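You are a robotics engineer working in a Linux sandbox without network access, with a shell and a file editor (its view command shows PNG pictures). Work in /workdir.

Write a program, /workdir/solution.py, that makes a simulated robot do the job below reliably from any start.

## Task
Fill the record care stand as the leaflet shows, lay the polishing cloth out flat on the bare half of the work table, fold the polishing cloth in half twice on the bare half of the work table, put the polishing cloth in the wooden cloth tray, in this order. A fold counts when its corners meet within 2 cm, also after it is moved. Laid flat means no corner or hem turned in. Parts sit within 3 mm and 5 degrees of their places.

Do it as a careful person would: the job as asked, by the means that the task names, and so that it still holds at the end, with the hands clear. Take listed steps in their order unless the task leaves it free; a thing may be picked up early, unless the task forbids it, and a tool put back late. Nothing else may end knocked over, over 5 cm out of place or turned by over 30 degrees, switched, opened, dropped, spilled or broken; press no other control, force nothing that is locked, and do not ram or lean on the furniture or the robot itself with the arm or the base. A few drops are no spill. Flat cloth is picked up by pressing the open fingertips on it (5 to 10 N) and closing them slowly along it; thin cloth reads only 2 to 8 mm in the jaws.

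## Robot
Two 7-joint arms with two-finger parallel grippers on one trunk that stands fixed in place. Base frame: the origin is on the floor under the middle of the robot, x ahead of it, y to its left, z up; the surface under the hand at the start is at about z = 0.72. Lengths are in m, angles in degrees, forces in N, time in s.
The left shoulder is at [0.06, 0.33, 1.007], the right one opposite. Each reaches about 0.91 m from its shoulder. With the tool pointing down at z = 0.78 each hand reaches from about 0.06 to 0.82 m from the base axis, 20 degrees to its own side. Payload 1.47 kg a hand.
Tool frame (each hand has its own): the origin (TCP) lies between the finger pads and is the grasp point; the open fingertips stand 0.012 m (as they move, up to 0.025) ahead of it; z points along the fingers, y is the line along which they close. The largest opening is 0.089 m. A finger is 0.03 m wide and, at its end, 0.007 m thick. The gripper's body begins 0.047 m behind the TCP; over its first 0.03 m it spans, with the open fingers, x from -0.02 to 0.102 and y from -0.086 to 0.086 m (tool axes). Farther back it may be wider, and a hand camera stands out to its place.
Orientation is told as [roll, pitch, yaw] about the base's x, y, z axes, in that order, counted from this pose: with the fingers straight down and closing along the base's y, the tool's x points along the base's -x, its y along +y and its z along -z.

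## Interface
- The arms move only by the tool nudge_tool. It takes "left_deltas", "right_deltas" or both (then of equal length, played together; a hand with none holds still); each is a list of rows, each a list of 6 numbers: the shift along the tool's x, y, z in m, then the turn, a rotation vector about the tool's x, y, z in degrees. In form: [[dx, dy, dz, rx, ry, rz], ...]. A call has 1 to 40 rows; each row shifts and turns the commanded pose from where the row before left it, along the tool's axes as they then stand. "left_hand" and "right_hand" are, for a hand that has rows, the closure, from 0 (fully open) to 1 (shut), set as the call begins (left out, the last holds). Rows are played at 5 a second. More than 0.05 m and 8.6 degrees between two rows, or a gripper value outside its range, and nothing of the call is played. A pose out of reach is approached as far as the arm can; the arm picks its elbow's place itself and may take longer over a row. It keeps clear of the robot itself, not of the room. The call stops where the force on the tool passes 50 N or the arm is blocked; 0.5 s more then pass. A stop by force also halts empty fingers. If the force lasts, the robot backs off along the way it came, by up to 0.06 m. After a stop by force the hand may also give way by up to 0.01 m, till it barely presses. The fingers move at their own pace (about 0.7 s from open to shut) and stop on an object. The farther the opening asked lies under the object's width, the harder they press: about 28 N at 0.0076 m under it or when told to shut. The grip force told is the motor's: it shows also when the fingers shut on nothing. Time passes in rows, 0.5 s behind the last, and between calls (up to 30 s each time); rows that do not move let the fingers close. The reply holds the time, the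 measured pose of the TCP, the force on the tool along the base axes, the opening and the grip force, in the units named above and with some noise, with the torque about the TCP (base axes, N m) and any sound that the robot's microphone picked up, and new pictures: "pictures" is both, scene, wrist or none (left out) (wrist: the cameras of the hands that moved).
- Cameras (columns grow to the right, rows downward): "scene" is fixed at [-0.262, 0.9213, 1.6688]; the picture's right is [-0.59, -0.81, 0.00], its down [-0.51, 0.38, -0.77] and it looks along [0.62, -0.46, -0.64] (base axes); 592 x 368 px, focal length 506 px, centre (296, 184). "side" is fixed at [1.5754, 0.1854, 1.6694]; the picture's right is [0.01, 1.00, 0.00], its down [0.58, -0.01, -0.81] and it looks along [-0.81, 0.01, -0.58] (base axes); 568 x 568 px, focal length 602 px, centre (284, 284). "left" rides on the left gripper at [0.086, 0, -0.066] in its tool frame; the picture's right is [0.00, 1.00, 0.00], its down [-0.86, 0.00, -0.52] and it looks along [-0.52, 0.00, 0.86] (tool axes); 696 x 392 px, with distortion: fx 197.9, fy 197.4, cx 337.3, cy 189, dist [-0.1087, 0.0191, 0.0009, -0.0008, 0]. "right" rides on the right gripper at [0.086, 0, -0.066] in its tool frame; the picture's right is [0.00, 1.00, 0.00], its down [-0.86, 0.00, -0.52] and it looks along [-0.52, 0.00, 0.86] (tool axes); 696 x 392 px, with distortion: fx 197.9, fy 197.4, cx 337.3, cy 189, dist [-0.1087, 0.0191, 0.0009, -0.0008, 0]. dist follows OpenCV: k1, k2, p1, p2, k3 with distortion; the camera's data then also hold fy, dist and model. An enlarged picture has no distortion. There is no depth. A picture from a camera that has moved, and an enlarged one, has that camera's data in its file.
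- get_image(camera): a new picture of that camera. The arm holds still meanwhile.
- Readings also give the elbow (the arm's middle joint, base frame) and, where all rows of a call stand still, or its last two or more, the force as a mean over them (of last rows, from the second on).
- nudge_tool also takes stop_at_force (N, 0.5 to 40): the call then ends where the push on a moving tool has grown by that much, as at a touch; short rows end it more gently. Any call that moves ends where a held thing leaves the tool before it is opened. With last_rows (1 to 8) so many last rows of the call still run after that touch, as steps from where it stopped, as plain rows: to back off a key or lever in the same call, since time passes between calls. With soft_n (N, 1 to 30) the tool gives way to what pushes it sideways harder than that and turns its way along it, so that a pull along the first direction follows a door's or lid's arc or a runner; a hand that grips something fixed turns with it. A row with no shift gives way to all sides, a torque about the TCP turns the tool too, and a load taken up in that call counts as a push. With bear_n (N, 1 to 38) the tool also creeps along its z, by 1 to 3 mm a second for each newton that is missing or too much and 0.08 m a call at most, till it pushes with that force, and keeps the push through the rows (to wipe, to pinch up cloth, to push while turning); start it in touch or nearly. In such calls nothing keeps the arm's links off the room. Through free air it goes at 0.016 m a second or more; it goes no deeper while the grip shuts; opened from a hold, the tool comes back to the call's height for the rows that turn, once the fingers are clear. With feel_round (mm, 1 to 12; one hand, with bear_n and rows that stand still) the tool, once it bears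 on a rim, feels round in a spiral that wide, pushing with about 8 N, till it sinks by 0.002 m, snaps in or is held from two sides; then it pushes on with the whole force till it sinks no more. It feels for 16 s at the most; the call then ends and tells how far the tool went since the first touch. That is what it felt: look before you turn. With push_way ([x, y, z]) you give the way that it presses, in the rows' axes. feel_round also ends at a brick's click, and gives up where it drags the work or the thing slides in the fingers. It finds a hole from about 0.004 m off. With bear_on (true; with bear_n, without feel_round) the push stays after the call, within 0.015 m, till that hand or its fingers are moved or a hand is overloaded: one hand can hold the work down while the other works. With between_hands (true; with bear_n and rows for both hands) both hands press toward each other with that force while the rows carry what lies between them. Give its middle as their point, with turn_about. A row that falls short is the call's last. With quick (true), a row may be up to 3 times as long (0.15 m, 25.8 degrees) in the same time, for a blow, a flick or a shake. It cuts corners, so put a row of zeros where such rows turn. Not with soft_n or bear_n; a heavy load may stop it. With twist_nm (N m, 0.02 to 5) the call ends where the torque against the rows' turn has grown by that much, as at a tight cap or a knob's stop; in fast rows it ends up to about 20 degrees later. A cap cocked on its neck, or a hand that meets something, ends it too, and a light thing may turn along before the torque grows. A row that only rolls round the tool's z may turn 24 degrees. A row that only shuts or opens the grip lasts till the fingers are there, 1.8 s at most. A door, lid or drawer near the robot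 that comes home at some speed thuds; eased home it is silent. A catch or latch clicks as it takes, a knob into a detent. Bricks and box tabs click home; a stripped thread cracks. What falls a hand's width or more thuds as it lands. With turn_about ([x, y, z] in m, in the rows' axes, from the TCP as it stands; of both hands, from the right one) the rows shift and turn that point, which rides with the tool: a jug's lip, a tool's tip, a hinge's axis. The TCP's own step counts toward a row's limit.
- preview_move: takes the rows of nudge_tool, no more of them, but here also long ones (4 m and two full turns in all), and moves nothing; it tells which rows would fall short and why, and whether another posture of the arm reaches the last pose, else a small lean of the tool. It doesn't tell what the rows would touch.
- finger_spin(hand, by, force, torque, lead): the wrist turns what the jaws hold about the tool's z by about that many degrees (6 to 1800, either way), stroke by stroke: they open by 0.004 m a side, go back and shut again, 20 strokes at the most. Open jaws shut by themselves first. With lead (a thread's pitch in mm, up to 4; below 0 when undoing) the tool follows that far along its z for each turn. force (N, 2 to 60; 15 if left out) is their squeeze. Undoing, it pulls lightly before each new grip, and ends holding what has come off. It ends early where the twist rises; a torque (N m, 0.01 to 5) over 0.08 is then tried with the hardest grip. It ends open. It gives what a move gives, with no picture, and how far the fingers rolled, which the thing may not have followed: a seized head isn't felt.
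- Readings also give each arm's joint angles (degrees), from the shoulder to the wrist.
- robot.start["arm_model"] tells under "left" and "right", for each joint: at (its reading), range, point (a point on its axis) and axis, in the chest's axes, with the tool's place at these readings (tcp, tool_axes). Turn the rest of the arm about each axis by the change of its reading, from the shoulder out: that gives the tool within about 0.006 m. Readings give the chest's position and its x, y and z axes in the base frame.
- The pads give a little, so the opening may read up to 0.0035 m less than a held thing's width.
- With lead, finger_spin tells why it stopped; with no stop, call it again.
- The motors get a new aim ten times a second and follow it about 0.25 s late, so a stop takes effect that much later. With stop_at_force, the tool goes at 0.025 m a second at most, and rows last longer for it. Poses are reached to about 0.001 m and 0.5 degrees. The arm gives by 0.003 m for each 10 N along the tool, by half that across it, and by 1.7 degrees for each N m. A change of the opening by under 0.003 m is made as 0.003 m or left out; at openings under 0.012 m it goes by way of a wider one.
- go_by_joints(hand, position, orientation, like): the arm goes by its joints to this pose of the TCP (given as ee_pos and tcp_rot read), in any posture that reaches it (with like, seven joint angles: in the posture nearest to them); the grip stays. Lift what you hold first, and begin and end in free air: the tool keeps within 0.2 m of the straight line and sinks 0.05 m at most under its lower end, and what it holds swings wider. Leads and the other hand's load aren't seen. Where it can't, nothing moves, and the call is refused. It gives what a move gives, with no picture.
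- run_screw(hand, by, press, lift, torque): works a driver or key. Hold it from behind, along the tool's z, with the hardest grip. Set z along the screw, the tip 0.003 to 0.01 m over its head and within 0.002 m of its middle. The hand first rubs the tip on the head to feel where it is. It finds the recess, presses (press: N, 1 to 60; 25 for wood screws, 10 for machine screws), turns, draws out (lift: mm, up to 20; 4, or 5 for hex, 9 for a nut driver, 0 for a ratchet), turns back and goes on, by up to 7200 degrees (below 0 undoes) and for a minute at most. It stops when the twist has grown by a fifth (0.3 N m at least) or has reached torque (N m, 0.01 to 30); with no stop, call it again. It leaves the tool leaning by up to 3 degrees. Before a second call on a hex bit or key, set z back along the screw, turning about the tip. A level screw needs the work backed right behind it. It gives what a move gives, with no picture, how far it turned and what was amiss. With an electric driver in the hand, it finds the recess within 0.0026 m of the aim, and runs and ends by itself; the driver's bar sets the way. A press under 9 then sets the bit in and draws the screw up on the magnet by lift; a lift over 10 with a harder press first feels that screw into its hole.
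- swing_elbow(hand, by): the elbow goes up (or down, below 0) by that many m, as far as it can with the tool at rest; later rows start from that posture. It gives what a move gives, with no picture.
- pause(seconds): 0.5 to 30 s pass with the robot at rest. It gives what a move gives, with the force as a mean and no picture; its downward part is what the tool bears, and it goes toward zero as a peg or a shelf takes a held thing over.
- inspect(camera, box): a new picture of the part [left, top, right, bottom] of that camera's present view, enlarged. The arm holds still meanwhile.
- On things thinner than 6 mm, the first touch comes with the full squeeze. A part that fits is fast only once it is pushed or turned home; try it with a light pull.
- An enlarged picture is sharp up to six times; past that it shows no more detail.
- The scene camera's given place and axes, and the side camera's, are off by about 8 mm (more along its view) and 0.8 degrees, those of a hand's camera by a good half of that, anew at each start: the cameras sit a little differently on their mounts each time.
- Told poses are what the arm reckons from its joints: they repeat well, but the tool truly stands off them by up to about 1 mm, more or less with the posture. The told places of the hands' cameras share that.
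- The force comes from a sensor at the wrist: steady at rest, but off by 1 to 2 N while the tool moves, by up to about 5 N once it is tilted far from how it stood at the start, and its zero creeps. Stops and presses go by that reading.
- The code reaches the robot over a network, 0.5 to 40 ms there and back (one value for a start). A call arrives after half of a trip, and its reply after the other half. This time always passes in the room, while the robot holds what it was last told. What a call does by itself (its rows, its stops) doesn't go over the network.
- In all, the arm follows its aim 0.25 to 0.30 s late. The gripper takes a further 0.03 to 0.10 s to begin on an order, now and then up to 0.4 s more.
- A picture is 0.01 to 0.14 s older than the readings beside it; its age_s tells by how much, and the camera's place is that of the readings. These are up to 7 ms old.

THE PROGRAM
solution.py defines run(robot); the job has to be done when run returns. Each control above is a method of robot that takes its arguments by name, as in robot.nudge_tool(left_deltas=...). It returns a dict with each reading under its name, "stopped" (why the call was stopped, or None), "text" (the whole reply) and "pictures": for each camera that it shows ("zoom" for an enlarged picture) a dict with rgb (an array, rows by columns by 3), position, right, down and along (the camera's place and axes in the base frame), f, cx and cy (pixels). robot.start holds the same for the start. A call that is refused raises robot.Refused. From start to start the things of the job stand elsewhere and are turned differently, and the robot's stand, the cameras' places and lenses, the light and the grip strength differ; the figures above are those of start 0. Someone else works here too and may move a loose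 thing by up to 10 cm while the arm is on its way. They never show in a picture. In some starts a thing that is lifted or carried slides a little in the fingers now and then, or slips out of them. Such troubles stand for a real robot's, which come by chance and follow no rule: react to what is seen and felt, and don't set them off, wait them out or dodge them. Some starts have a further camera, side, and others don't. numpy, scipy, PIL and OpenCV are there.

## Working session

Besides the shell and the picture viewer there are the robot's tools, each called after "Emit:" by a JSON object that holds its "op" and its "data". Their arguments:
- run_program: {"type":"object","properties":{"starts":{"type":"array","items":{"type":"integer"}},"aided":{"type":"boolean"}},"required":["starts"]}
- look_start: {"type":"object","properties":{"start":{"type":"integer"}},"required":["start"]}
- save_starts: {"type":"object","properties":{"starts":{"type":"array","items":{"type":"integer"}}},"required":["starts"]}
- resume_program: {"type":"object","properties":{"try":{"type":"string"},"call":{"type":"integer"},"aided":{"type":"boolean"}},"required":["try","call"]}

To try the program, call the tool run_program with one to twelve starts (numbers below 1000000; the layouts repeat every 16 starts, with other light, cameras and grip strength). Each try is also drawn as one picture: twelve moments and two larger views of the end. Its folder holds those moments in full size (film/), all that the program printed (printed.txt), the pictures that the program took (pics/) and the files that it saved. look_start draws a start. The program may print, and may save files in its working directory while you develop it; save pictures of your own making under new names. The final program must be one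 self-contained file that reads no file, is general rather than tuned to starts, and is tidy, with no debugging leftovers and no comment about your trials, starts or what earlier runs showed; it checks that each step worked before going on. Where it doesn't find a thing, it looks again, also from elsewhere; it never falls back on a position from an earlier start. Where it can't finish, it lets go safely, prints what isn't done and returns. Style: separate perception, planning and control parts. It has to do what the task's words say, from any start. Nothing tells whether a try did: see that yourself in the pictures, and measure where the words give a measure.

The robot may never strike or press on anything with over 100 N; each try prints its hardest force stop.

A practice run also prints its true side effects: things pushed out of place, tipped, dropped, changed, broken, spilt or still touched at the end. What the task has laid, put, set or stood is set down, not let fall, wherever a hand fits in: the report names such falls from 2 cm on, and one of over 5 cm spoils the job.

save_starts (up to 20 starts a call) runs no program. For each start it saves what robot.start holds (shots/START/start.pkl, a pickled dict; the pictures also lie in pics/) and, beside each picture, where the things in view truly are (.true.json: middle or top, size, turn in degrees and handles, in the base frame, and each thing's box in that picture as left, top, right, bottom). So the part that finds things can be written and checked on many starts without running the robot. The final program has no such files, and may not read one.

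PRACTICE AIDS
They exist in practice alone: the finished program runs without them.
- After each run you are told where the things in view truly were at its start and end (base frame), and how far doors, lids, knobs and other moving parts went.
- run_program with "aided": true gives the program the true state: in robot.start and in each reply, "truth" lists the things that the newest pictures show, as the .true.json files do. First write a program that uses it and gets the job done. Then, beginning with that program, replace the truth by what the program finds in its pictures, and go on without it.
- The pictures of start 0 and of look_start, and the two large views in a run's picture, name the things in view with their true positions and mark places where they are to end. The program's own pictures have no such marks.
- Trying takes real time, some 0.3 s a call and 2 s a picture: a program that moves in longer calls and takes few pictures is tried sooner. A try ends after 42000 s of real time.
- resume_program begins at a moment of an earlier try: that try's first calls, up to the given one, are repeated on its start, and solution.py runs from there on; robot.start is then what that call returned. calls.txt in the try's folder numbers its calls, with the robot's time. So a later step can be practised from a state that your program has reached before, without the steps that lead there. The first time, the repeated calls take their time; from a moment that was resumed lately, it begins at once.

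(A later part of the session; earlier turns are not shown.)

```bash
cd /workdir && cat src/g_control.py src/d_cloth.py src/z_run.py src/e_plan.py
```

```text
# ======================================================================================
# Control: moving the hands and taking pictures
# ======================================================================================

class Setback(Exception):
    """A step didn't work, but may work when it is tried again."""


class Unfinished(Exception):
    """The job can't be carried on."""


class Rig:
    """The robot, with its latest readings. Poses are in the base frame."""

    def __init__(self, robot):
        self.robot = robot
        self.readings = dict(robot.start)
        self.lenses = robot.start["pictures"]
        self.cameras = {name: Camera() for name in self.lenses}

    def call(self, control, **arguments):
        reply = getattr(self.robot, control)(**arguments)
        self.readings.update(reply)
        return reply

    def pose(self, side):
        return Pose(self.readings[f"{side}_ee_pos"], tool_axes(*self.readings[f"{side}_tcp_rot"]))

    def gap(self, side):
        return self.readings[f"{side}_finger_gap"]

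    def hand(self, side, whole=True):
        return Body(hand_shape(self.gap(side), whole), self.pose(side).at, self.pose(side).axes)

    def force(self, side):
        return np.array(self.readings[f"{side}_wrist_force"])

    def torque(self, side):
        """The torque on the tool, about its own axes."""
        return np.array(self.readings[f"{side}_wrist_torque"]) @ self.pose(side).axes

    def move(self, paths, speed=0.2, gaps=None, rest=2, **options):
        """Moves each hand of paths through its waypoints (as many for each), starting and ending gently.
        gaps are openings to take as the move begins. Returns why the move was stopped, or None."""
        tracks = {side: [self.pose(side), *path] for side, path in paths.items()}
        legs = np.max([[max(np.linalg.norm(b.at - a.at) * 5 / speed, np.linalg.norm(a.turn_to(b)) / 7.5) + 1e-6
                        for a, b in zip(track, track[1:])] for track in tracks.values()], axis=0)
        marks = np.r_[0, np.cumsum(legs)]
        count = int(np.ceil(marks[-1])) + (2 if marks[-1] > 1 else 0)
        paces = np.minimum(np.minimum(np.arange(count) + 1, count - np.arange(count)) / 3, 1)
        places = np.interp(np.cumsum(paces) / paces.sum() * marks[-1], marks, np.arange(len(marks)))
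        rows = {}
        for side, track in tracks.items():
            legs_reached = np.minimum(places.astype(int), len(track) - 2)
            poses = [track[0], *(track[leg].toward(track[leg + 1], place - leg) for leg, place in zip(legs_reached, places))]
            rows[side] = [[*map(float, a.local(b.at)), *map(float, a.turn_to(b))] for a, b in zip(poses, poses[1:])]
        stopped = self.play({side: rows[side] + [[0.0] * 6] * rest for side in rows}, gaps, **options)
        if not stopped and any(np.linalg.norm(self.pose(side).at - path[-1].at) > 0.02 for side, path in paths.items()):
            return "the arm fell short of its goal"
        return stopped

    def play(self, rows, gaps=None, **options):
        closures = {f"{side}_hand": float(np.clip(1 - gap / WIDEST_GAP, 0, 1)) for side, gap in (gaps or {}).items()}
        for first in range(0, len(next(iter(rows.values()))), 40):
            deltas = {f"{side}_deltas": side_rows[first:first + 40] for side, side_rows in rows.items()}
            stopped = self.call("nudge_tool", **deltas, **closures, **options)["stopped"]
            if stopped:
                return stopped
            closures = {}
        return None

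    def hold(self, sides, rows=2, gap=None, **options):
        """Keeps the hands still for some rows, while their fingers go to the opening gap if one is given."""
        return self.play({side: [[0.0] * 6] * rows for side in sides}, None if gap is None else dict.fromkeys(sides, gap), **options)

    def settle(self, side, goal):
        """Takes out what is left sideways between the hand and a goal that it has nearly reached."""
        for _ in range(3):
            if apart(self.pose(side).at, goal.at) < 0.0006:
                break
            self.move({side: [goal]}, speed=0.05, rest=1)

    def take_posture(self, side, position, yaw):
        """Goes by the joints to a pose in free air, with the elbow up and the last joint on its outer side."""
        joints = [0, 0, 0, 90, 0, 90, -135]
        self.call("go_by_joints", hand=side, position=position, orientation=[0, 0, yaw], like=joints)

    def look(self, name, points=None):
        """A view from a camera, enlarged to the given points, or of all that it sees."""
        lens = self.lenses[name]
        size = np.array(lens["rgb"].shape[1::-1])
        low, high = np.zeros(2), size
        if points is not None:
            camera = (self.pose(name).carrying(HAND_CAMERA) if name in SIDES
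                      else Pose(lens["position"], np.c_[lens["right"], lens["down"], lens["along"]]))
            seen = camera.local(points)
            pixels = seen[:, :2] / np.maximum(seen[:, 2:], 0.02)
            squared = np.minimum((pixels ** 2).sum(axis=1, keepdims=True), 4.0)
            k1, k2 = lens.get("dist", (0, 0))[:2]
            pixels = np.clip(pixels * (1 + k1 * squared + k2 * squared ** 2) * lens["f"] + [lens["cx"], lens["cy"]], 0, size)
            half = size / 2 * np.clip((np.ptp(pixels, axis=0) / size).max(), 0.17, 1.0)
            middle = np.clip((pixels.min(axis=0) + pixels.max(axis=0)) / 2, half, size - half)
            low, high = middle - half, middle + half
        picture = self.call("inspect", camera=name, box=[int(round(edge)) for edge in (*low, *high)])["pictures"]["zoom"]
        return View(picture, self.cameras[name], [self.hand(side, side != name) for side in SIDES])
# ======================================================================================
# Perception: the table's edge, the tray and the cloth
# ======================================================================================

def find_table_edge(view, board):
    """A frame on the table's near edge beside the board, with its x into the table, or None."""
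    plan = Plan(Pose(at_height(board.world([-0.15, -0.3, 0]), TABLE_Z), board.axes), 0.3, 0.002)
    wood = plan.of(view, 2 * view.tones[..., 0] - view.tones[..., 2])
    known = ndimage.binary_erosion(plan.known(view), iterations=3)
    rise = known * ndimage.gaussian_filter(wood, (1, 2), order=(1, 0))
    rows, columns = np.arange(len(rise)), np.flatnonzero(known.sum(axis=0) > 60)[::3]
    if len(columns) < 30:
        return None
    slopes = np.arange(-0.3, 0.301, 0.01)
    lines = np.round(rows[:, None, None] + slopes[:, None] * (columns - len(rise) // 2)).astype(int)
    merits = np.percentile(rise[np.clip(lines, 0, len(rise) - 1), columns], 40, axis=-1)
    if merits.max() < 0.03:
        return None
    near = np.clip(lines[np.unravel_index(merits.argmax(), merits.shape)] + np.arange(-2, 3)[:, None], 0, len(rise) - 1)
    weights = np.maximum(rise[near, columns], 0) ** 2
    points = plan.cells[near, columns]
    slope, offset = np.polyfit(points[..., 1].ravel(), points[..., 0].ravel(), 1, w=np.sqrt(weights).ravel())
    return plan.frame.carrying(Pose([offset, 0, 0], about_up(-np.degrees(np.arctan(slope)))))


def fit_tray(view, guess):
    """The tray as the view shows it near a guess, or None."""
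    guesses = [Body(TRAY, guess.at, guess.axes @ about_up(turn)) for turn in range(-5, 6)]
    return locate([view], guesses, 0.014, (), 0.35)


def find_tray(view, edge):
    """The tray, as a dark square on the table, or None."""
    plan = Plan(edge.carrying(Pose([0.42, -0.25, 0.012])), 0.5, 0.005)
    redness = view.tones[..., 0] - 1.5 * view.tones[..., 1]
    pose = find_pattern(view, redness, plan, lambda deep, wide, _: (deep < 0.113) & (wide < 0.113))
    return pose and fit_tray(view, pose)


def yellowness(view):
    """How yellow each pixel is, in a measure by which wood and all greys are alike."""
    red, green, blue = np.moveaxis(np.log(cv2.GaussianBlur(view.rgb, (0, 0), 1.0) + 4.0), -1, 0)
    return (green - blue) + 2 * (green - red)


class Outline:
    """What all the views show as covered by the cloth, about some middle and at its height, in the bench's frame."""

    def __init__(self, views, bench, middle):
        self.middle = at_height(middle, 0)
        self.plan = Plan(bench.carrying(Pose(middle)), 0.42, 0.0012)
        seen, bare, self.least_tint = False, False, np.inf
        for view in views:
            tint, known = self.plan.of(view, yellowness(view)), self.plan.known(view)
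            if known.any():
                self.least_tint = np.percentile(tint[known], 25) + 0.22
                seen, bare = seen | known, bare | (known & (tint < self.least_tint))
        covered = np.broadcast_to(seen & ~bare, self.plan.cells.shape[:2]).astype(np.uint8)
        covered = cv2.morphologyEx(covered, cv2.MORPH_CLOSE, np.ones((3, 3), np.uint8))
        contours = cv2.findContours(covered, cv2.RETR_EXTERNAL, cv2.CHAIN_APPROX_NONE)[0]
        contour = max(contours, key=cv2.contourArea, default=np.zeros((1, 1, 2), np.int32))
        inside = cv2.drawContours(np.zeros_like(covered), [contour], 0, 1, cv2.FILLED)
        self.area = float(inside.sum()) * self.plan.step ** 2
        self.centre = self.middle + (self.plan.cells[inside > 0].mean(axis=0) if self.area else 0)
        self.gaps = self.plan.step * (cv2.distanceTransform(1 - inside, cv2.DIST_L2, 5) - cv2.distanceTransform(inside, cv2.DIST_L2, 5))
        self.points = self.evenly_spaced(self.middle + self.plan.cells[contour[:, 0, 1], contour[:, 0, 0]])
        ahead = np.roll(self.points, -5, axis=0) - np.roll(self.points, 5, axis=0)
        self.normals = unit(np.cross(ahead, UP))
        if ((self.points - self.centre) * self.normals).sum() < 0:
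            self.points, self.normals = self.points[::-1], -self.normals[::-1]

    @staticmethod
    def evenly_spaced(points):
        """Points 1 mm apart along a closed line."""
        points = ndimage.gaussian_filter1d(points, 1.0, axis=0, mode="wrap")
        lengths = np.r_[0, np.cumsum(np.linalg.norm(np.diff(points, axis=0), axis=1))]
        return np.c_[tuple(np.interp(np.arange(0, lengths[-1] + 1e-4, 0.001), lengths, values) for values in points.T)]

    def gap(self, points):
        """How far each point lies outside the outline; below zero inside it."""
        cells = (np.atleast_2d(points) - self.middle - self.plan.cells[0, 0]) / self.plan.step
        return ndimage.map_coordinates(self.gaps, cells[:, :2].T, order=1, mode="nearest")

    def disagreement(self, view, margin=0.015):
        """The area that a later view shows as covered in a band outside the outline, or as bare well inside it."""
        covered = self.plan.of(view, yellowness(view)) > self.least_tint
        wrong = self.plan.known(view) & np.where(covered, np.abs(self.gaps - 2 * margin) < margin, self.gaps < -margin)
        return float(ndimage.binary_opening(wrong, iterations=3).sum()) * self.plan.step ** 2

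    def spikes(self, arm=25):
        """The outline's outward corners, the sharpest first: each as its place, the way inward and its angle."""
        before, after = (unit(np.roll(self.points, shift, axis=0) - self.points) for shift in (arm, -arm))
        angles = np.degrees(np.arctan2(np.cross(after, before)[:, 2], (after * before).sum(axis=1))) % 360
        sharpest = np.flatnonzero((angles == ndimage.minimum_filter1d(angles, 2 * arm + 1, mode="wrap")) & (angles < 140))
        return [(self.points[k], unit(before[k] + after[k]), angles[k]) for k in sharpest[np.argsort(angles[sharpest])]]

    def corners(self, arm=70, tip=20):
        """The outline's square corners that have straight sides, each as a frame with x and y along those sides."""
        found = []
        for point, _, _ in self.spikes():
            run = np.roll(self.points, -np.linalg.norm(self.points - point, axis=1).argmin(), axis=0)
            after, before = run[tip:arm], run[-arm:-tip]
            if len(run) < 4 * arm:
                break
            axes = about_up(heading(unit(after[-1] - after[0]) + np.cross(unit(before[0] - before[-1]), UP)))
            across = [(before @ axes)[:, 0], (after @ axes)[:, 1]]
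            corner = Pose(axes @ [across[0].mean(), across[1].mean(), 0], axes)
            if max(map(np.ptp, across)) < 0.008 and apart(corner.at, point) < 0.02:
                found.append(corner)
        return found


def fit_oblong(outline, size, facing=0.0):
    """The pose of an oblong of this size (along its x and y) that has as much of the outline on its sides as can be.
    Its x lies within 45 degrees of the heading facing."""
    half, best, most = np.array(size) / 2, None, -np.inf
    places = np.arange(-0.1, 0.1001, 0.002)[:, None]
    for yaw in facing + np.arange(-45, 45, 1.5):
        axes = about_up(yaw)
        points, normals = (outline.points[::4] - outline.centre) @ axes, outline.normals[::4] @ axes
        shift, merit = np.zeros(3), 0.0
        for k in (0, 1):
            facing = np.where(np.abs(normals[:, k]) > 0.96, np.sign(normals[:, k]), np.nan)
            merits = (np.abs(points[:, k] - places - facing * half[k]) < 0.004).sum(axis=1)
            merits = merits - 0.5 * (np.abs(points[:, k] - places) > half[k] + 0.008).sum(axis=1)
            shift[k], merit = places[merits.argmax(), 0], merit + merits.max()
        if merit > most:
            best, most = Pose(outline.centre + axes @ shift, axes), merit

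    def residuals(change):
        pose = best.carrying(Pose([*change[:2], 0], about_up(change[2])))
        misses = np.abs(pose.local(outline.points)[:, :2]) - half
        return misses.max(axis=1), np.ones(len(misses))

    for scale in (0.003, 0.002):
        change = solve(lambda change: (residuals(change)[0] / scale, residuals(change)[1]), np.array([0.005, 0.005, 2.0]), 1.0)
        best = best.carrying(Pose([*change[:2], 0], about_up(change[2])))
    return best
def run(robot):
    rig = Rig(robot)
    rig.move({"right": [RESTING["right"]]})
    rig.take_posture("left", *PARKED["left"])
    stand = StandWork(rig)
    stand.fill()
    bench = Bench(rig, stand.board)
    bench.survey()
    ClothWork(rig, bench).finish()
    bench.rest(*BOTH)
# ======================================================================================
# Planning: what the arms reach, how to take a part and which way to go
# ======================================================================================

ARM_LENGTH = 0.638
WRIST_LENGTH = 0.247
MOST_TURN = 320


def stretch(side, pose):
    """How far the arm has to stretch from its shoulder for a pose of the tool."""
    along = pose.axes[:, 2]
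    wrist = pose.at - WRIST_LENGTH * along - SHOULDERS[side]
    return float(np.hypot(wrist @ along, np.linalg.norm(np.cross(wrist, along)) - 0.076))


def tool_yaw(axes):
    return heading(axes[:, 1]) - 90.0


def wrist_turn(side, pose):
    """The tool's yaw, counted outward from the line of the arm. The last joint's stop lies at zero."""
    return (SIDES[side] * (tool_yaw(pose.axes) - heading(pose.at - SHOULDERS[side])) + 20.0) % 360.0 - 20.0


def reachable(side, pose, most_turn=215):
    return stretch(side, pose) < ARM_LENGTH and 12 <= wrist_turn(side, pose) <= most_turn


def is_cramped(side, pose):
    """Whether the wrist is so near the shoulder that the elbow is at its stop."""
    return np.linalg.norm(pose.at - WRIST_LENGTH * pose.axes[:, 2] - SHOULDERS[side]) < 0.215


def within_reach(side, pose):
    """The pose, with the fingers leaning away from the shoulder, or toward it, as much as the arm needs to get there."""
    hinge = np.cross(unit(at_height(pose.at - SHOULDERS[side], 0)), UP) * (-1 if is_cramped(side, pose) else 1)
    for lean in range(0, 61):
        leaned = Pose(pose.at, turned(hinge * np.radians(lean)) @ pose.axes)
        if stretch(side, leaned) < ARM_LENGTH - 0.004 and not is_cramped(side, leaned):
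            break
    return leaned


def yaw_for(side, point, turn):
    """The tool's yaw that has the wrist turned by so much at a point."""
    return heading(point - SHOULDERS[side]) + SIDES[side] * turn


def look_pose(side, eye, target, yaw):
    """A pose of the tool that has its camera at eye, and target in the part of the picture that the gripper leaves free."""
    ahead = np.degrees(np.arctan2((target - eye) @ about_up(yaw)[:, 0], eye[2] - target[2]))
    axes = tool_axes(0, np.clip(14.0 - ahead, -30, 15), yaw)
    return within_reach(side, Pose(eye - axes @ HAND_CAMERA.at, axes))


def clearances(points, obstacles):
    """The least distance of the points from each obstacle."""
    return np.array([obstacle.distance(points).min() for obstacle in obstacles])


def between(side, start, goal, spacing=0.03):
    """Poses from start (left out) to goal, along which the wrist doesn't pass its stop."""
    swing = SIDES[side] * (wrist_turn(side, goal) - wrist_turn(side, start))
    swing += wrapped(heading(goal.at - SHOULDERS[side]) - heading(start.at - SHOULDERS[side]))
    unswung = Pose(goal.at, about_up(-swing) @ goal.axes)
    count = 1 + int(max(np.linalg.norm(goal.at - start.at) / spacing, abs(swing) / 15))
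    poses = [(share, start.toward(unswung, share)) for share in np.linspace(0, 1, count + 1)[1:]]
    return [Pose(pose.at, about_up(share * swing) @ pose.axes) for share, pose in poses]


def route(side, start, goal, skin, obstacles, margin):
    """Waypoints up, across and down, as low as keeps the skin (points in the tool's frame) off the obstacles."""
    for floor in np.arange(min(start.at[2], goal.at[2]), 1.1, 0.008):
        ends = [Pose(at_height(pose.at, max(pose.at[2], floor)), pose.axes) for pose in (start, goal)]
        across = [ends[0], *between(side, *ends)]
        if all(clearances(pose.world(skin), obstacles).min() > margin for pose in across):
            break
    return [*across, goal]


@dataclass
class Grasp:
    """pose is the tool's pose relative to the part; width is the part's width between the fingers."""
    pose: Pose
    width: float

    @property
    def opening(self):
        return self.width + 0.014

    @property
    def release(self):
        return self.width + 0.006


def grasp_choices(part):
    """All the ways to take an upright part from above, each with a cost for being less sure."""
    for rank, (width, height) in enumerate(part.holds):
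        for pitch in (0, -4, -8, -12, -16, -20, -25, 8, 16):
            lean = np.radians(abs(pitch))
            for yaw in range(0, 360, 6) if part.is_round else (90, 270):
                axes = tool_axes(0, pitch, yaw)
                for shift in part.shifts or (0.0,):
                    pad = np.array([0, shift, height + 0.016 * np.sin(lean) + 0.005 * np.cos(lean)])
                    at = pad - axes[:, 2] * (fingertip_reach(width) - 0.005)
                    yield Grasp(Pose(at, axes), width), 4 * rank + 0.4 * abs(pitch) + 150 * abs(shift)


def plan_grasp(side, part, origin, destination, obstacles):
    """The grasp that leaves the hand the most room both where the part is and where it goes, or None."""
    skins, best, least = {}, None, np.inf
    wanted = np.array([0.003 if obstacle.shape is STAND else 0.011 for obstacle in obstacles])
    choices = [(grasp, cost + 0.02 * abs(wrist_turn(side, destination.carrying(grasp.pose)) - 45))
               for grasp, cost in grasp_choices(part)]
    for grasp, cost in sorted(choices, key=lambda choice: choice[1]):
        if cost >= least:
            break
        ends = [origin.carrying(grasp.pose), destination.carrying(grasp.pose)]
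        if not all(reachable(side, end.shifted(UP * rise)) for end in ends for rise in (0, 0.05)):
            continue
        if grasp.width not in skins:
            skins[grasp.width] = [hand_shape(gap).skin(0.009) for gap in (grasp.opening, grasp.release)]
        rooms = np.array([clearances(np.vstack([end.world(skin), end.world(skin) + UP * 0.025]), obstacles)
                          for end, skin in zip(ends, skins[grasp.width])])
        cost += (0.3 * (1000 * np.maximum(wanted - rooms, 0)) ** 2).sum()
        if rooms.min() > -0.001 and cost < least:
            best, least = grasp, cost
    return best
```

```bash
cd /workdir && cat dbg.py xp.py xq.py e2.py ed.py mock.py | head -400; sed -n '/# ---- laying flat/,/# ---- folding/p' src_ctx11/i_cloth.py | head -90; sed -n '/^def grip_pose/,$p' src_ctx11/f_cloth.py
```

```text
# ---- development logging (not part of the final file) ----
import time as _time, pickle as _pickle, traceback as _tb
np.set_printoptions(precision=1, suppress=True, linewidth=200)
_T0 = _time.time(); _LOG = []; _N = [0]; _RIG = [None]; _TRUTH = {}; _LAST = ['']
def log(*a):
    with open('log.txt', 'a') as f: print('%5.1f' % (_RIG[0].readings['time'] if _RIG[0] else 0), *a, file=f)
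def _draw(view, bs, name):
    im = view.rgb[..., ::-1].astype(np.uint8).copy()
    for b in bs:
        m = EdgeMatches(view, b, [o for o in bs if o is not b], 0.001)
        for u, w in zip(view.project(b.world(m.points)), m.weights): cv2.circle(im, tuple(int(x) for x in np.round(u)), 1, (0, 255, 0) if w > .3 else (255, 0, 255), -1)
    cv2.imwrite('d%03d_%s.png' % (_N[0], name), im)
_call = Rig.call
def _logged(self, control, **a):
    if __import__('os').path.exists('/workdir/STOPFILE') or __import__('os').path.exists('STOPFILE'): raise RuntimeError('stopped by hand')
    _RIG[0] = self; r = _call(self, control, **a); _N[0] += 1
    t = r.get('truth')
    if t: _TRUTH.update({x['name']: x for x in (t['things'] if isinstance(t, dict) else t)})
    if control == 'inspect':
        _pickle.dump((r['pictures']['zoom'], a['camera'], self.cameras[a['camera']].mount, self.cameras[a['camera']].gains, {s: (self.pose(s).at, self.pose(s).axes, self.gap(s)) for s in SIDES}, dict(_TRUTH)), open('v%03d.pkl' % _N[0], 'wb'))
        log('#%d look' % _N[0], a['camera'])
    else:
        sides = [s for s in SIDES if s + '_deltas' in a or a.get('hand') == s]
        log('#%d' % _N[0], control[:5], len(a.get('left_deltas') or a.get('right_deltas') or []), {k: (round(v, 2) if isinstance(v, float) else v) for k, v in a.items() if 'deltas' not in k and k != 'push_way'} or '',
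            *['%s %s %s gap %.1f g%.0f F%s' % (s[0], self.pose(s).at * 1000, np.array(self.readings[s + '_tcp_rot']), self.gap(s) * 1000, self.readings[s + '_grip_force'], self.force(s)) for s in sides], ('STOP ' + r['stopped'][:60]) if r.get('stopped') else '')
        _LAST[0] = r.get('text', '')
        if 'feel_round' in a or 'sound' in r and r['sound']: log('   ', r['text'][:300].replace('\n', ' '), r.get('sound'))
    return r
Rig.call = _logged
_move = Rig.move
def _moved(self, *a, **k):
    r = _move(self, *a, **k)
    if r and 'fell short' in r: log('   SHORT', _LAST[0][:260].replace('\n', ' '), self.readings['left_joint angles'], self.readings['right_joint angles'])
    return r
Rig.move = _moved
def _wrap(cls, name, after=None):
    f = getattr(cls, name)
    def g(self, *a, **k):
        name in ('recheck', 'search') or log('>', name, *[x.name for x in a if isinstance(x, Part)])
        try: r = f(self, *a, **k)
        except Setback as e: log('< SETBACK', name, e); raise
        if after: after(self, r, *a)
        return r
    setattr(cls, name, g)
def _err(name, body):
    t = _TRUTH.get(name)
    return (body.middle - t['centre']) * 1000 if t else None
def _after_stand(self, r):
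    log('mount', self.rig.cameras['left'].mount * 1000, 'stand', _err('record care stand', self.stand), round(self.stand.yaw, 2))
_wrap(StandWork, 'find_stand', _after_stand)
for _n in ('find_part', 'pick', 'insert', 'put_in', 'back_off'): _wrap(StandWork, _n)
_wrap(StandWork, 'recheck', lambda self, r, part, body, *a: log('  recheck', None if r is None else ((r.at - body.at) * 1000, _err(part.name, r))))
_wrap(StandWork, 'search', lambda self, r, parts, views: log('  search', [p.name.split()[-1] + ':' + ('seated' if p in self.seated else str(_err(p.name, self.loose[p])) if p in self.loose else 'LOST') for p in parts]))
_ns = StandWork.note_slide
def _note_slide(self, view):
    load = self.load; was = load.as_seen; e = self.seat(load.part).put(self.rig.pose(self.side).carrying(was)); seen, merit = self.seen_in_hand(view, e, self.things())
    _ns(self, view)
    log('  slide', 'TAKEN' if load.as_seen is not was else '', (seen.at - was.at) * 1000, was.turn_to(seen), 'ev0 %.2f unmoved %.2f fit %.2f' % (load.merit, evidence(view, e, self.things()), merit), 'stand ev %.2f' % evidence(view, fit(self.stand, view, [e, *self.other_parts()]), [e, *self.other_parts()]))
StandWork.note_slide = _note_slide
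for _n in ('loosen', 'press_crease', 'draw_out', 'spread_by', 'lay_by_near_hem', 'comb_out', 'pull_in', 'smooth', 'fold_first', 'fold_second', 'shift', 'put_away'):
    if hasattr(ClothWork, _n): _wrap(ClothWork, _n)
_run = run
def run(robot):
    try: _run(robot)
    except Exception: log(_tb.format_exc()); print(_tb.format_exc()[-200:])
    log('done real %.0f' % (_time.time() - _T0))
# ---- experiment helpers (dev only) ----
import os as _os, pickle as _pk, re as _re
START = int(_re.search(r'start(\d+)', _os.getcwd()).group(1))
_init = Rig.__init__
def _init2(self, robot):
    f = '/workdir/cache/lens%d.pkl' % START
    if 'scene' in robot.start.get('pictures', {}) and 'left' in robot.start['pictures']:
        _pk.dump(robot.start['pictures'], open(f, 'wb'))
    else:
        robot.start['pictures'] = _pk.load(open(f, 'rb')) if _os.path.exists(f) else _pk.load(open('/workdir/shots/%d/start.pkl' % START, 'rb'))['pictures']
    _init(self, robot)
    _RIG[0] = self
    t = robot.start.get('truth')
    if t: _TRUTH.update({x['name']: x for x in (t['things'] if isinstance(t, dict) else t)})
Rig.__init__ = _init2
def true_corners():
    c = _TRUTH['polishing cloth']; k = np.array(c['own_corners'])
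    0 and log('  TRUE corners', (k * 1000).round().astype(int).tolist(), 'open', c['lies_open'], 'top', c['top_z'], 'sides', np.linalg.norm(k - np.roll(k, 1, 0), axis=1) * 1000)
    return k
def snap(rig, cam, pts, name):
    v = rig.look(cam, pts); im = v.rgb[..., ::-1].astype(np.uint8).copy()
    if 'polishing cloth' in _TRUTH:
        for i, u in enumerate(v.project(true_corners())):
            u = tuple(int(x) for x in np.clip(u, -999, 9999)); cv2.circle(im, u, 3, (0, 0, 255), 1); cv2.putText(im, str(i), (u[0] + 4, u[1] - 4), 0, .4, (255, 0, 0), 1)
    cv2.imwrite('s%03d_%s.png' % (_N[0], name), im); return v
def P(x, y, z, roll=0, pitch=0, yaw=0): return Pose([x, y, z], tool_axes(roll, pitch, yaw))
def overhead(rig, c, name, side='left', h=0.36, half=0.19):
    c = at_height(c, TABLE_Z); goal = look_pose(side, c + [-0.12, 0, h], c, 40); now = rig.pose(side)
    up = Pose(at_height(now.at, max(now.at[2], 0.9)), now.axes)
    rig.move({side: [up, *between(side, up, goal)]}); return snap(rig, side, around(c, half), name)
def xpose(s, x, y, z, pitch=0, yaw=90):
    return within_reach(s, Pose([x, y, max(z, 0.745)], turned([0, np.radians(pitch), 0]) @ tool_axes(0, 0, yaw * SIDES[s])))
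def pinch(rig, goals, gap=0.055, bear=7):
    S = list(goals)
    up = {s: Pose(at_height(rig.pose(s).at, max(rig.pose(s).at[2], 0.82)), rig.pose(s).axes) for s in S}
    rig.move({s: [up[s], Pose(at_height(g.at, 0.82), g.axes), Pose(at_height(g.at, 0.76), g.axes)] for s, g in goals.items()}, gaps=dict.fromkeys(S, gap), rest=0)
    rig.move({s: [Pose(at_height(g.at, 0.7425), g.axes)] for s, g in goals.items()}, 0.05, rest=1)
    rig.hold(S, 2, bear_n=bear); rig.hold(S, 2, 0.0, bear_n=bear)
    if max(rig.gap(s) for s in S) > 0.003: rig.hold(S, 2, 0.0, bear_n=3)
def park_right(rig): 
    now = rig.pose('right'); rig.move({'right': [Pose(at_height(now.at, max(now.at[2], 0.85)), now.axes), P(0.42, -0.25, 0.95, yaw=-70)]})
def touch(rig, goals, gap=0.02, bear=5):
    S = list(goals)
    up = {s: Pose(at_height(rig.pose(s).at, max(rig.pose(s).at[2], 0.80)), rig.pose(s).axes) for s in S}
    rig.move({s: [up[s], Pose(at_height(g.at, 0.80), g.axes), Pose(at_height(g.at, 0.765), g.axes)] for s, g in goals.items()}, gaps=dict.fromkeys(S, gap), rest=0)
    rig.move({s: [Pose(at_height(g.at, 0.7212 + fingertip_reach(gap)), g.axes)] for s, g in goals.items()}, 0.05, rest=1)
    rig.hold(S, 2, bear_n=bear)
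def shift(rig, sides, d, speed=0.06, **k):
    return rig.move({s: [rig.pose(s).shifted(np.array(d))] for s in sides}, speed, **k)
def sidepose(s, q, theta=42, psi=0):
    axes = turned([np.radians(-SIDES[s] * theta), 0, 0]) @ tool_axes(0, 0, -SIDES[s] * psi)
    return Pose(np.array(q) - 0.024 * axes[:, 2], axes)
def side_posture(rig, s, pose):
    rpy = Rotation.from_matrix(pose.axes @ FINGERS_DOWN).as_euler('xyz', degrees=True)
    rig.call('go_by_joints', hand=s, position=[float(x) for x in pose.at], orientation=[float(x) for x in rpy], like=[0, 5, 0, 135, 50, 60, 130])
    log(rig.readings[s + '_joint angles'])
def flat_axes(s, el, az, roll):
    k = SIDES[s]; return about_up(k * (90 - az)) @ turned([np.radians(-k * (90 - el)), 0, 0]) @ tool_axes(0, 0, 180 + k * roll)
def flatpose(s, q, el, az, roll, gap=0.0):
    """q: middle of the lower pad's tip line"""
    axes = flat_axes(s, el, az, roll); n = SIDES[s] * axes[:, 1]
    return Pose(np.array(q) + n * gap / 2 - fingertip_reach(gap) * axes[:, 2], axes)
def posture(rig, s, pose, like):
    rpy = Rotation.from_matrix(pose.axes @ FINGERS_DOWN).as_euler('xyz', degrees=True)
    rig.call('go_by_joints', hand=s, position=[float(x) for x in pose.at], orientation=[float(x) for x in rpy], like=like)
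    log(rig.readings[s + '_joint angles'])
RUN = int(_re.search(r'runs/(\d+)', _os.getcwd()).group(1))
# ---- cloth experiment helpers (dev only) ----
def dev_bench(rig, fresh=True):
    f = '/workdir/cache/bench%d.pkl' % START
    if fresh:
        rig.move({"right": [RESTING['right']]})
        rig.take_posture("left", *PARKED["left"])
        sw = StandWork(rig); sw.search = lambda *a: True; sw.find_stand()
        b = Bench(rig, sw.board); b.survey()
        _pk.dump((b.board.at, b.board.axes, b.frame.at, b.frame.axes, b.tray.at, b.tray.axes, b.width, rig.cameras['left'].mount, rig.cameras['left'].gains), open(f, 'wb'))
        t = _TRUTH.get('wooden cloth tray') or _TRUTH.get('tray')
        log('bench', (b.frame.at - b.board.at) * 1000, round(heading(b.frame.axes[:, 0]), 2), 'w %.3f' % b.width, 'tray', t and ((b.tray.at - (t.get('top') or t['centre'])) * 1000, b.tray.yaw - t['yaw'] - 90))
    else:
        d = _pk.load(open(f, 'rb')); b = Bench(rig, Body(BOARD, d[0], d[1])); b.frame = Pose(d[2], d[3]); b.tray = Body(TRAY, d[4], d[5]); b.width = d[6]
        rig.cameras['left'].mount, rig.cameras['left'].gains = d[7:9]
    _BENCH[0] = b
    return b
_BENCH = [None]
_sv = Bench.survey
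def _sv2(b):
    _sv(b); _BENCH[0] = b; rig = b.rig
    _pk.dump((b.board.at, b.board.axes, b.frame.at, b.frame.axes, b.tray.at, b.tray.axes, b.width, rig.cameras['left'].mount, rig.cameras['left'].gains), open('/workdir/cache/bench%d.pkl' % START, 'wb'))
    log('  bench', b.frame.at * 1000, round(heading(b.frame.axes[:, 0]), 2), 'w %.3f' % b.width)
Bench.survey = _sv2
def tc():
    c = _TRUTH.get('polishing cloth')
    if not c: return None
    k = _BENCH[0].frame.local(np.array(c['own_corners']))
    log('  TRUE', (k * 1000).round().astype(int).tolist(), 'open', c['lies_open'], 'top %.0f' % (c['top_z'] * 1000 - 720), 'sides', (np.linalg.norm(k - np.roll(k, 1, 0), axis=1) * 1000).round(), 'MEET %.0f' % (1000 * np.linalg.norm(k[:, None] - k, axis=2).max()))
    return k
def planpic(view, o, name, polys=(), dots=()):
    im = o.plan.of(view, view.rgb)[..., ::-1].astype(np.uint8)[::-1, ::-1].copy(); n = len(im) - 1
    U = lambda p: tuple(n - int(round(x)) for x in ((np.asarray(p) - o.middle - o.plan.cells[0, 0]) / o.plan.step)[1::-1])
    for p in o.points[::4]: cv2.circle(im, U(p), 0, (255, 0, 255), -1)
    for poly in polys: cv2.polylines(im, [np.array([U(p) for p in poly])], True, (0, 0, 255), 1)
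    for p in dots: cv2.drawMarker(im, U(p), (255, 255, 0), cv2.MARKER_CROSS, 9)
    k = tc()
    for i, p in enumerate([] if k is None else k): cv2.circle(im, U(p), 3, (255, 0, 0), 1); cv2.putText(im, str(i), (U(p)[0] + 4, U(p)[1] - 4), 0, .45, (255, 0, 0), 1)
    cv2.imwrite('s%03d_%s.png' % (_N[0], name), im[170:-180, 120:-120])
_VIEW = [None]
_oi = Outline.__init__
def _oi2(self, views, *a, **k): _oi(self, views, *a, **k); self.view = views[0]
Outline.__init__ = _oi2
def _report(self, o):
    size = SIZES[self.folds]; sq = fit_oblong(o, size, self.crease if self.folds else 0)
    cs = sq.world(CORNERS * [*size, 0] / 2); sg = side_gaps(o, sq, size) * 1000
    extra = ('faults', faults(o, sq) * 1000, 'hems', [int(bool(open_hem(o, e))) for e in (180, 0)]) if not self.folds else ('excess', -(np.median(sg[:2], axis=1) + np.median(sg[2:], axis=1)))
    log('  SEEN f%d area %.2f' % (self.folds, o.area / CLOTH_SIDE ** 2), sq.at[:2] * 1000, '%.1f' % heading(sq.axes[:, 0]), 'sides', sg.min(1).round(), sg.max(1).round(), 'corners', (o.gap(cs) * 1000).round(), *extra)
    planpic(o.view, o, 'state', [cs])
_dis = Outline.disagreement
def _dis2(self, view, *a):
    r = _dis(self, view, *a); log('  DISAGREE %.1f cm2' % (r * 1e4)); return r
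Outline.disagreement = _dis2
ClothWork.report = _report
def _note(self, o, g):
    h = open_hem(o, 180); log('  NOTE area %.2f' % (o.area / CLOTH_SIDE ** 2), 'hem', h and round(h[1] * 1000), 'grip', g and (g.at[:2] * 1000, round(heading(g.axes[:, 0]))))
    planpic(o.view, o, 'kite', [g.world([[-.023, 0, 0], [.023, 0, 0]])] if g else [])
ClothWork.note = _note

def state(c, size, name, height=0.004):
    o = c.observe(height=height); f = fit_oblong(o, size); sg = side_gaps(o, f, size) * 1000
    log('  SEEN', name, 'area %.2f' % (o.area / CLOTH_SIDE ** 2), f.at[:2] * 1000, '%.1f' % heading(f.axes[:, 0]), 'sides', sg.min(1), sg.max(1))
    planpic(o.view, o, name, [f.world(CORNERS * [*size, 0] / 2)]); k = _BENCH[0].frame.local(np.array(_TRUTH['polishing cloth']['own_corners'])); log('  MEET %.0f' % (1000 * np.linalg.norm(k[:, None] - k, axis=2).max())); return f
def peek(rig, name):
    b = _BENCH[0]; snap(rig, 'side' if 'side' in rig.lenses else 'scene', b.frame.world([[x, y, z] for x in (0.05, 0.3) for y in ((-0.13, 0.13) if name == 'hang' else (-0.45, -0.05)) for z in (0, .17 if name == 'hang' else .05)]), name)
    tc()
def _peek(self, name):
    log('  GAPS', name, [round(self.rig.gap(s) * 1000, 1) for s in BOTH])
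    if name in ('pinched', 'taken'): jaws(self.rig, name, ['left' if name == 'pinched' else 'right'])
    if name in ('pinched', 'tent'): snap(self.rig, 'left', None, name + 'all'); name == 'tent' and tc()
ClothWork.peek = _peek
def jaws(rig, name, sides=BOTH):
    for s in sides: snap(rig, s, rig.pose(s).world([[x, y, z] for x in (0, 0.03) for y in (-0.05, 0.05) for z in (-0.015, 0.07)]), name + '_' + s)
    tc()
def zoomat(rig, cam, p, half, name):
    b = _BENCH[0]; snap(rig, cam, b.frame.world(np.array(p) + half * np.array([[x, y, z] for x in (-1, 1) for y in (-1, 1) for z in (0, .5)])), name)
def closeup(rig, side, p, yaw, name, half=0.035, back=0.12, h=0.12):
    b = _BENCH[0]; eye = b.frame.world(np.array(p) - back * about_up(yaw)[:, 0] + UP * h); ax = tool_axes(0, -25, heading(b.frame.axes[:, 0]) + yaw)
    b.travel({side: within_reach(side, Pose(eye - ax @ HAND_CAMERA.at, ax))}, 0.06, {side: 0.0}); zoomat(rig, side, p, half, name)
_tns = ClothWork.take_next_step
_fl = ClothWork.flatten
def _fl2(self, o, s):
    if self.rig.readings['time'] > 520: raise Unfinished('dev time cap')
    return _fl(self, o, s)
ClothWork.flatten = _fl2
def run(robot):
    rig = Rig(robot); b = dev_bench(rig, True); c = ClothWork(rig, b)
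    try: c.finish(); log('FINISHED')
    except Unfinished as e: log('UNFINISHED', e)
    b.rest(*BOTH); tc()
F, I = 'src/f_cloth.py', 'src/i_cloth.py'
def sub(f, a, b, n=1):
    t = open(f).read(); assert t.count(a) >= 1, (f, a[:60]); assert n == 0 or t.count(a) == n, (f, a[:60], t.count(a)); open(f, 'w').write(t.replace(a, b))
def between_marks(f, start, end, new):
    t = open(f).read(); i = t.index(start); j = t.index(end, i) if end else len(t); open(f, 'w').write(t[:i] + new + t[j:])
# dry run of the cloth moves against a kinematic mock
from oc import *
class Fake:
    def __init__(s):
        s.P={k:Pose(v.at,v.axes) for k,v in RESTING.items()}; s.g={'left':.08,'right':.08}; s.t=0; s.worst={}; s.tag=''; s.start={**s.read(),'pictures':{}}
    def read(s):
        d={'stopped':None,'time':s.t}
        for k,p in s.P.items():
            d.update({k+'_ee_pos':p.at,k+'_tcp_rot':Rotation.from_matrix(p.axes@FINGERS_DOWN).as_euler('xyz',degrees=True),k+'_finger_gap':max(s.g[k],.0025),k+'_wrist_force':[0,0,20],k+'_wrist_torque':[0,0,0]})
        return d
    def nudge_tool(s,**a):
        n=len(a.get('left_deltas') or a.get('right_deltas')); s.t+=n*.2+.5; assert 1<=n<=40
        for i in range(n):
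            for k in s.P:
                if k+'_hand' in a: s.g[k]=(1-a[k+'_hand'])*WIDEST_GAP
                if k+'_deltas' in a:
                    r=np.array(a[k+'_deltas'][i]); assert np.linalg.norm(r[:3])<=.05 and np.linalg.norm(r[3:])<=8.6,(r,s.tag)
                    p=s.P[k]=s.P[k].carrying(Pose(r[:3],turned(np.radians(r[3:])))); w=s.worst.setdefault(s.tag,[0,999,0,0,9])
                    w[:4]=max(w[0],stretch(k,p)),min(w[1],wrist_turn(k,p)),max(w[2],wrist_turn(k,p)),max(w[3],np.degrees(np.arccos(-p.axes[2,2]-1e-9)))
            w[4]=min(w[4],Body(hand_shape(s.g['right']),s.P['right'].at,s.P['right'].axes).distance(s.P['left'].world(hand_shape(s.g['left']).skin(.02))).min()) if np.linalg.norm(s.P['left'].at-s.P['right'].at)<.35 else w[4]
        return s.read()
def make(edge,y):
    f=Fake(); rig=Rig(f); rig.look=lambda *a:None
    b=Bench(rig,Body(BOARD,[edge+.195,y,.72],np.eye(3))); b.frame=Pose([edge,y-.33,.72]); b.tray=Body(TRAY,b.frame.world([.13,-.36,0]),np.eye(3))
    c=ClothWork(rig,b); b.bear=lambda sides,force:rig.hold(sides,2); c.report=c.peek=c.note=lambda *a:None; return f,b,c
Outline.disagreement=lambda *a:0
if __name__=='__main__':
    O={k:load('082',*k) for k in [(18,178),(29,175)]}; O.update({k:load('083',*k) for k in [(13,18),(13,34),(13,50),(3,56),(3,153),(18,104),(18,123)]})
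    for lay in [(.47,.48),(.47,.38),(.32,.38),(.32,.53)]:
        f,b,c=make(*lay); seq=[]
        def obs(looks=(0,),middle=BENCH_MIDDLE):
            for l in looks: b.view(l,middle)
            return O[seq.pop(0)]
        c.observe=obs; sq=fit_oblong(O[18,178],SIZES[0]); print(lay)
        def go(tag,fn):
            f.tag=tag; t=f.t
            try: fn()
            except Setback as e: print('  SETBACK',e); b.withdraw()
            w=f.worst[tag]; t=f.t-t; t0=f.t; f.tag=tag+'L'; b.view(0,BENCH_MIDDLE); w2=f.worst[f.tag]
            print('  %-8s %3.0fs stretch %.3f turn %3.0f..%3.0f lean %2.0f room %3.0f | look %2.0fs room %3.0f'%(tag,t,*w[:4],w[4]*1000,f.t-t0,w2[4]*1000))
        seq[:]=[(13,18),(13,34),(13,50),(18,104),(3,56)]; go('spread',lambda:c.spread(O[13,18])); print(seq)
        go('loosen',lambda:c.loosen(O[3,153]))
        go('near',lambda:c.lay_by_near_hem(hem_pinches(b.frame,O[3,56],180)))
        go('smooth',lambda:c.smooth(O[18,178],sq))
        for e in (180,0):
            h=hem_pinches(b.frame,O[18,178],e)
            if h: go('comb%d'%e,lambda:c.comb_out(h))
        go('pull',lambda:c.pull_in(O[29,175]))
        go('fold1',lambda:c.fold_first(O[18,178],sq))
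        go('shift',lambda:c.shift(Pose([.08,0,0]),Pose([HALF+.018,-.04,0],about_up(-90))))
        go('fold2',lambda:c.fold_second(O[18,178],Pose([HALF+.018,-.04,0],about_up(-90))))
        go('press',lambda:c.press_crease(Pose([.095,-.04,0])))
        go('away',lambda:c.put_away(O[18,178],b.tray_lane().carrying(Pose([-(TRAY_ROOM+HALF)/2-.04,0,0]))))
    # ---- laying flat ----

    def draw_out(self, outline):
        """Lifts the cloth, by a corner if it shows one, and lays it out toward the tray in a long shape. The right hand keeps hold."""
        bench = self.bench
        choices = [(grip_pose("right", bench.frame.carrying(grip), opening), opening, -outline.gap(grip.at)[0])
                   for grip, opening in first_grips(outline, bench.tray_lane()) if bench.is_bare(grip.at)]
        choices = [choice for choice in choices if choice[0] is not None]
        if not choices:
            raise Setback("the cloth is out of reach")
        pose, opening, depth = choices[self.setbacks % len(choices)]
        bench.rest("left")
        bench.pinch({"right": pose}, opening, 0.03 if depth > 0.03 else 0.007)
        bench.carry({"right": [bench.tip("right") + UP * 0.08, [0.14, 0.06, 0.40], [0.14, 0.08, 0.40], [0.14, 0.02, 0.34],
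                               [0.15, -0.2, 0.1], [0.15, -0.31, 0.05]]}, 0.17)

    def spread_by(self, grip):
        """Takes a grip with the left hand, stretches the cloth between both hands and combs it over the table's edge.
        The right hand keeps hold."""
        bench, grip = self.bench, self.bench.frame.carrying(grip)
        pose = grip_pose("left", grip, CREASE_OPENING, wrist_turn("left", grip.carrying(Pose(np.zeros(3), stance_axes("left", WIDE)))))
        if pose is None:
            raise Setback("the cloth is out of reach")
        bench.pinch({"left": pose}, CREASE_OPENING, 0.005, force=7)
        self.peek('second')
        span = self.span() - 0.005
        bench.carry({side: [at_height(bench.tip(side), 0.1), [0.1, sign * span / 2, 0.33]] for side, sign in SIDES.items()},
                    0.17, {"left": WIDE})
        bench.lead({side: [[0.1, sign * 0.17, 0.33]] for side, sign in SIDES.items()}, 0.05, rest=0, stop_at_force=2.5)
        bench.check_hold()
        self.carry_both([[-0.05, 0, 0.33], [-0.05, 0, 0.2], [0.04, 0, 0.08], [0.14, 0, 0.04], [0.29, 0, 0.03], [0.3, 0, 0.015]],
                        self.span() - 0.006, 0.17)
        bench.let_go(["left"])

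    def spread(self, outline):
        """Opens the cloth out till its near hem lies open from corner to corner."""
        self.draw_out(self.observe((0, 1), outline.middle))
        outline = self.observe()
        grip = side_grip(outline, self.bench.tip("right"))
        self.note(outline, grip)
        if grip is None:
            raise Setback("the cloth shows no second place to take it by")
        for _ in range(3):
            self.spread_by(grip)
            outline = self.observe()
            grip = None if open_hem(outline, 180, 0.295) else next_grip(outline, self.bench.tip("right"))
            self.note(outline, grip)
            if grip is None:
                break
        self.bench.let_go(["right"])

    def comb_out(self, pinches):
        """Lifts the cloth by a hem and combs it over the table's edge, which opens the opposite hem."""
        self.bench.pinch(pinches, CREASE_OPENING)
        self.carry_both([at_height(self.midway(), 0.06), [0.1, 0, 0.26], [-0.05, 0, 0.26], [-0.05, 0, 0.15], [0.04, 0, 0.06],
                         [0.27, 0, 0.025], [0.285, 0, 0.015]], self.span() - 0.002, 0.15, WIDE)
        self.bench.let_go(BOTH)

    def lay_by_near_hem(self, pinches):
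        """Lifts the cloth by its near hem and lays it down toward the robot till that hem hangs over the table's edge.
        One hand after the other lets go and presses on the far part, and then both draw the hem back over the edge."""
        bench = self.bench
        bench.pinch(pinches, CREASE_OPENING)
        span = self.span() - 0.002
        self.carry_both([self.midway() + [0.01, 0, 0.03], [0.2, 0, 0.2], [0.28, 0, 0.25], [0.315, 0, 0.25]], span, 0.15, WIDE)
        self.carry_both([[0.31, 0, 0.232], [0.27, 0, 0.222], [0.23, 0, 0.207], [0.19, 0, 0.18], [0.08, 0, 0.075], [0.02, 0, 0.05],
                         [-0.022, 0, 0.046], [-0.02, 0, 0.02], [-0.014, 0, 0.008]], span, 0.12, WIDE)
        for side, sign in SIDES.items():
            bench.let_go([side], 0.03, [-0.012, 0, 0])
            bench.press({side: [0.15, sign * 0.13, 0]})
        bench.slide({side: [0.255, sign * 0.13, 0] for side, sign in SIDES.items()})
        bench.lift_off(BOTH)

    def pull_in(self, outline):
        """Slides cloth that hangs over the table's edge onto the table."""
        start = outline.centre + AHEAD * 0.04
        self.bench.press({"left": start})
        self.bench.slide({"left": [start[0] + np.clip(0.33 - outline.points[:, 0].max(), 0.02, 0.08), 0, 0]})
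        self.bench.lift_off(["left"])

    def smooth(self, outline, square):
        """Slides the near hem over the table's edge, which opens what is tucked under there. Then one hand after
        the other goes to a far corner, and both draw these corners apart and pull the cloth back by them."""
        bench, points = self.bench, square.local(outline.points)
        near = points[:, 0].min()
        slid = Pose([-0.055 - near, 0, 0])
        holds = {side: [near + 0.085, sign * 0.13, 0] for side, sign in SIDES.items()}
        bench.press({side: square.world(hold) for side, hold in holds.items()})
        bench.slide({side: slid.world(hold) for side, hold in holds.items()})
        corners = {side: slid.world(points[(points @ [1, sign, 0]).argmax()] - [0.012, sign * 0.002, 0]) for side, sign in SIDES.items()}
def grip_pose(side, grip, opening, turn=100):
    """A pose for pinching at a grip, closing as nearly along its x as the arm can, or None."""
    for swerve in (0, 15, -15, 30, -30, 45, -45, 60, -60, 75, -75, 90):
        pose = pinch_pose(side, grip.at, heading(grip.axes[:, 0]) + swerve, opening, turn)
        if pose is not None:
            return pose
    return None


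def deepest_point(outline, tray):
    """The point that lies deepest in the outline while it is clear of the tray's rim and of the table's edge."""
    points = outline.middle + outline.plan.cells[::4, ::4].reshape(-1, 3)
    off_rim = np.abs(np.abs(tray.local(points)[:, :2]).max(axis=1) - TRAY_ROOM / 2)
    return points[np.minimum.reduce([-outline.gap(points), off_rim - 0.035, points[:, 0] - 0.025]).argmax()]


def corner_grip(corner):
    """The grip by a corner: its x points inward from the hem that runs along the corner's x."""
    return corner.carrying(Pose([0.022, 0.035, 0], about_up(90)))


def first_grips(outline, tray):
    """Grips for drawing the cloth out, each with the fingers' opening: by a square corner, by a tip, or anywhere."""
    corners = sorted(outline.corners(), key=lambda corner: corner.at[0])
    return ([(corner_grip(corner), CREASE_OPENING) for corner in corners[:2]]
            + [(Pose(point + 0.025 * inward, about_up(heading(inward) + 90)), 0.03) for point, inward, _ in outline.spikes()[:2]]
            + [(Pose(deepest_point(outline, tray)), CREASE_OPENING)])


def side_grip(outline, held):
    """A grip at the fuller side of the drawn-out cloth, nearly a hem's length from the held point, or None."""
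    held = at_height(held, 0)
    length = heading(max(outline.points - held, key=np.linalg.norm))
    pads = [[x * (CREASE_OPENING / 2 + 0.004), 0, 0] for x in (-1, 0, 1)]
    for distance in np.arange(0.275, 0.15, -0.015):
        for aside in np.outer(np.arange(40, -1, -1), (1, -1)).ravel():
            grip = Pose(held, about_up(length + aside - 90)).carrying(Pose(LEFTWARD * distance))
            if outline.gap(grip.world(pads)).max() < -0.01 and grip.at[0] > 0.04:
                return grip
    return None


def next_grip(outline, held):
    """The grip by the corner that hung lowest, which is one next to the held corner, or None."""
    corners = [corner for corner in outline.corners() if 0.16 < apart(corner.at, held) < 0.335 and 0.004 < corner.at[0] < held[0] - 0.08]
    return corner_grip(min(corners, key=lambda corner: corner.at[0])) if corners else None
```

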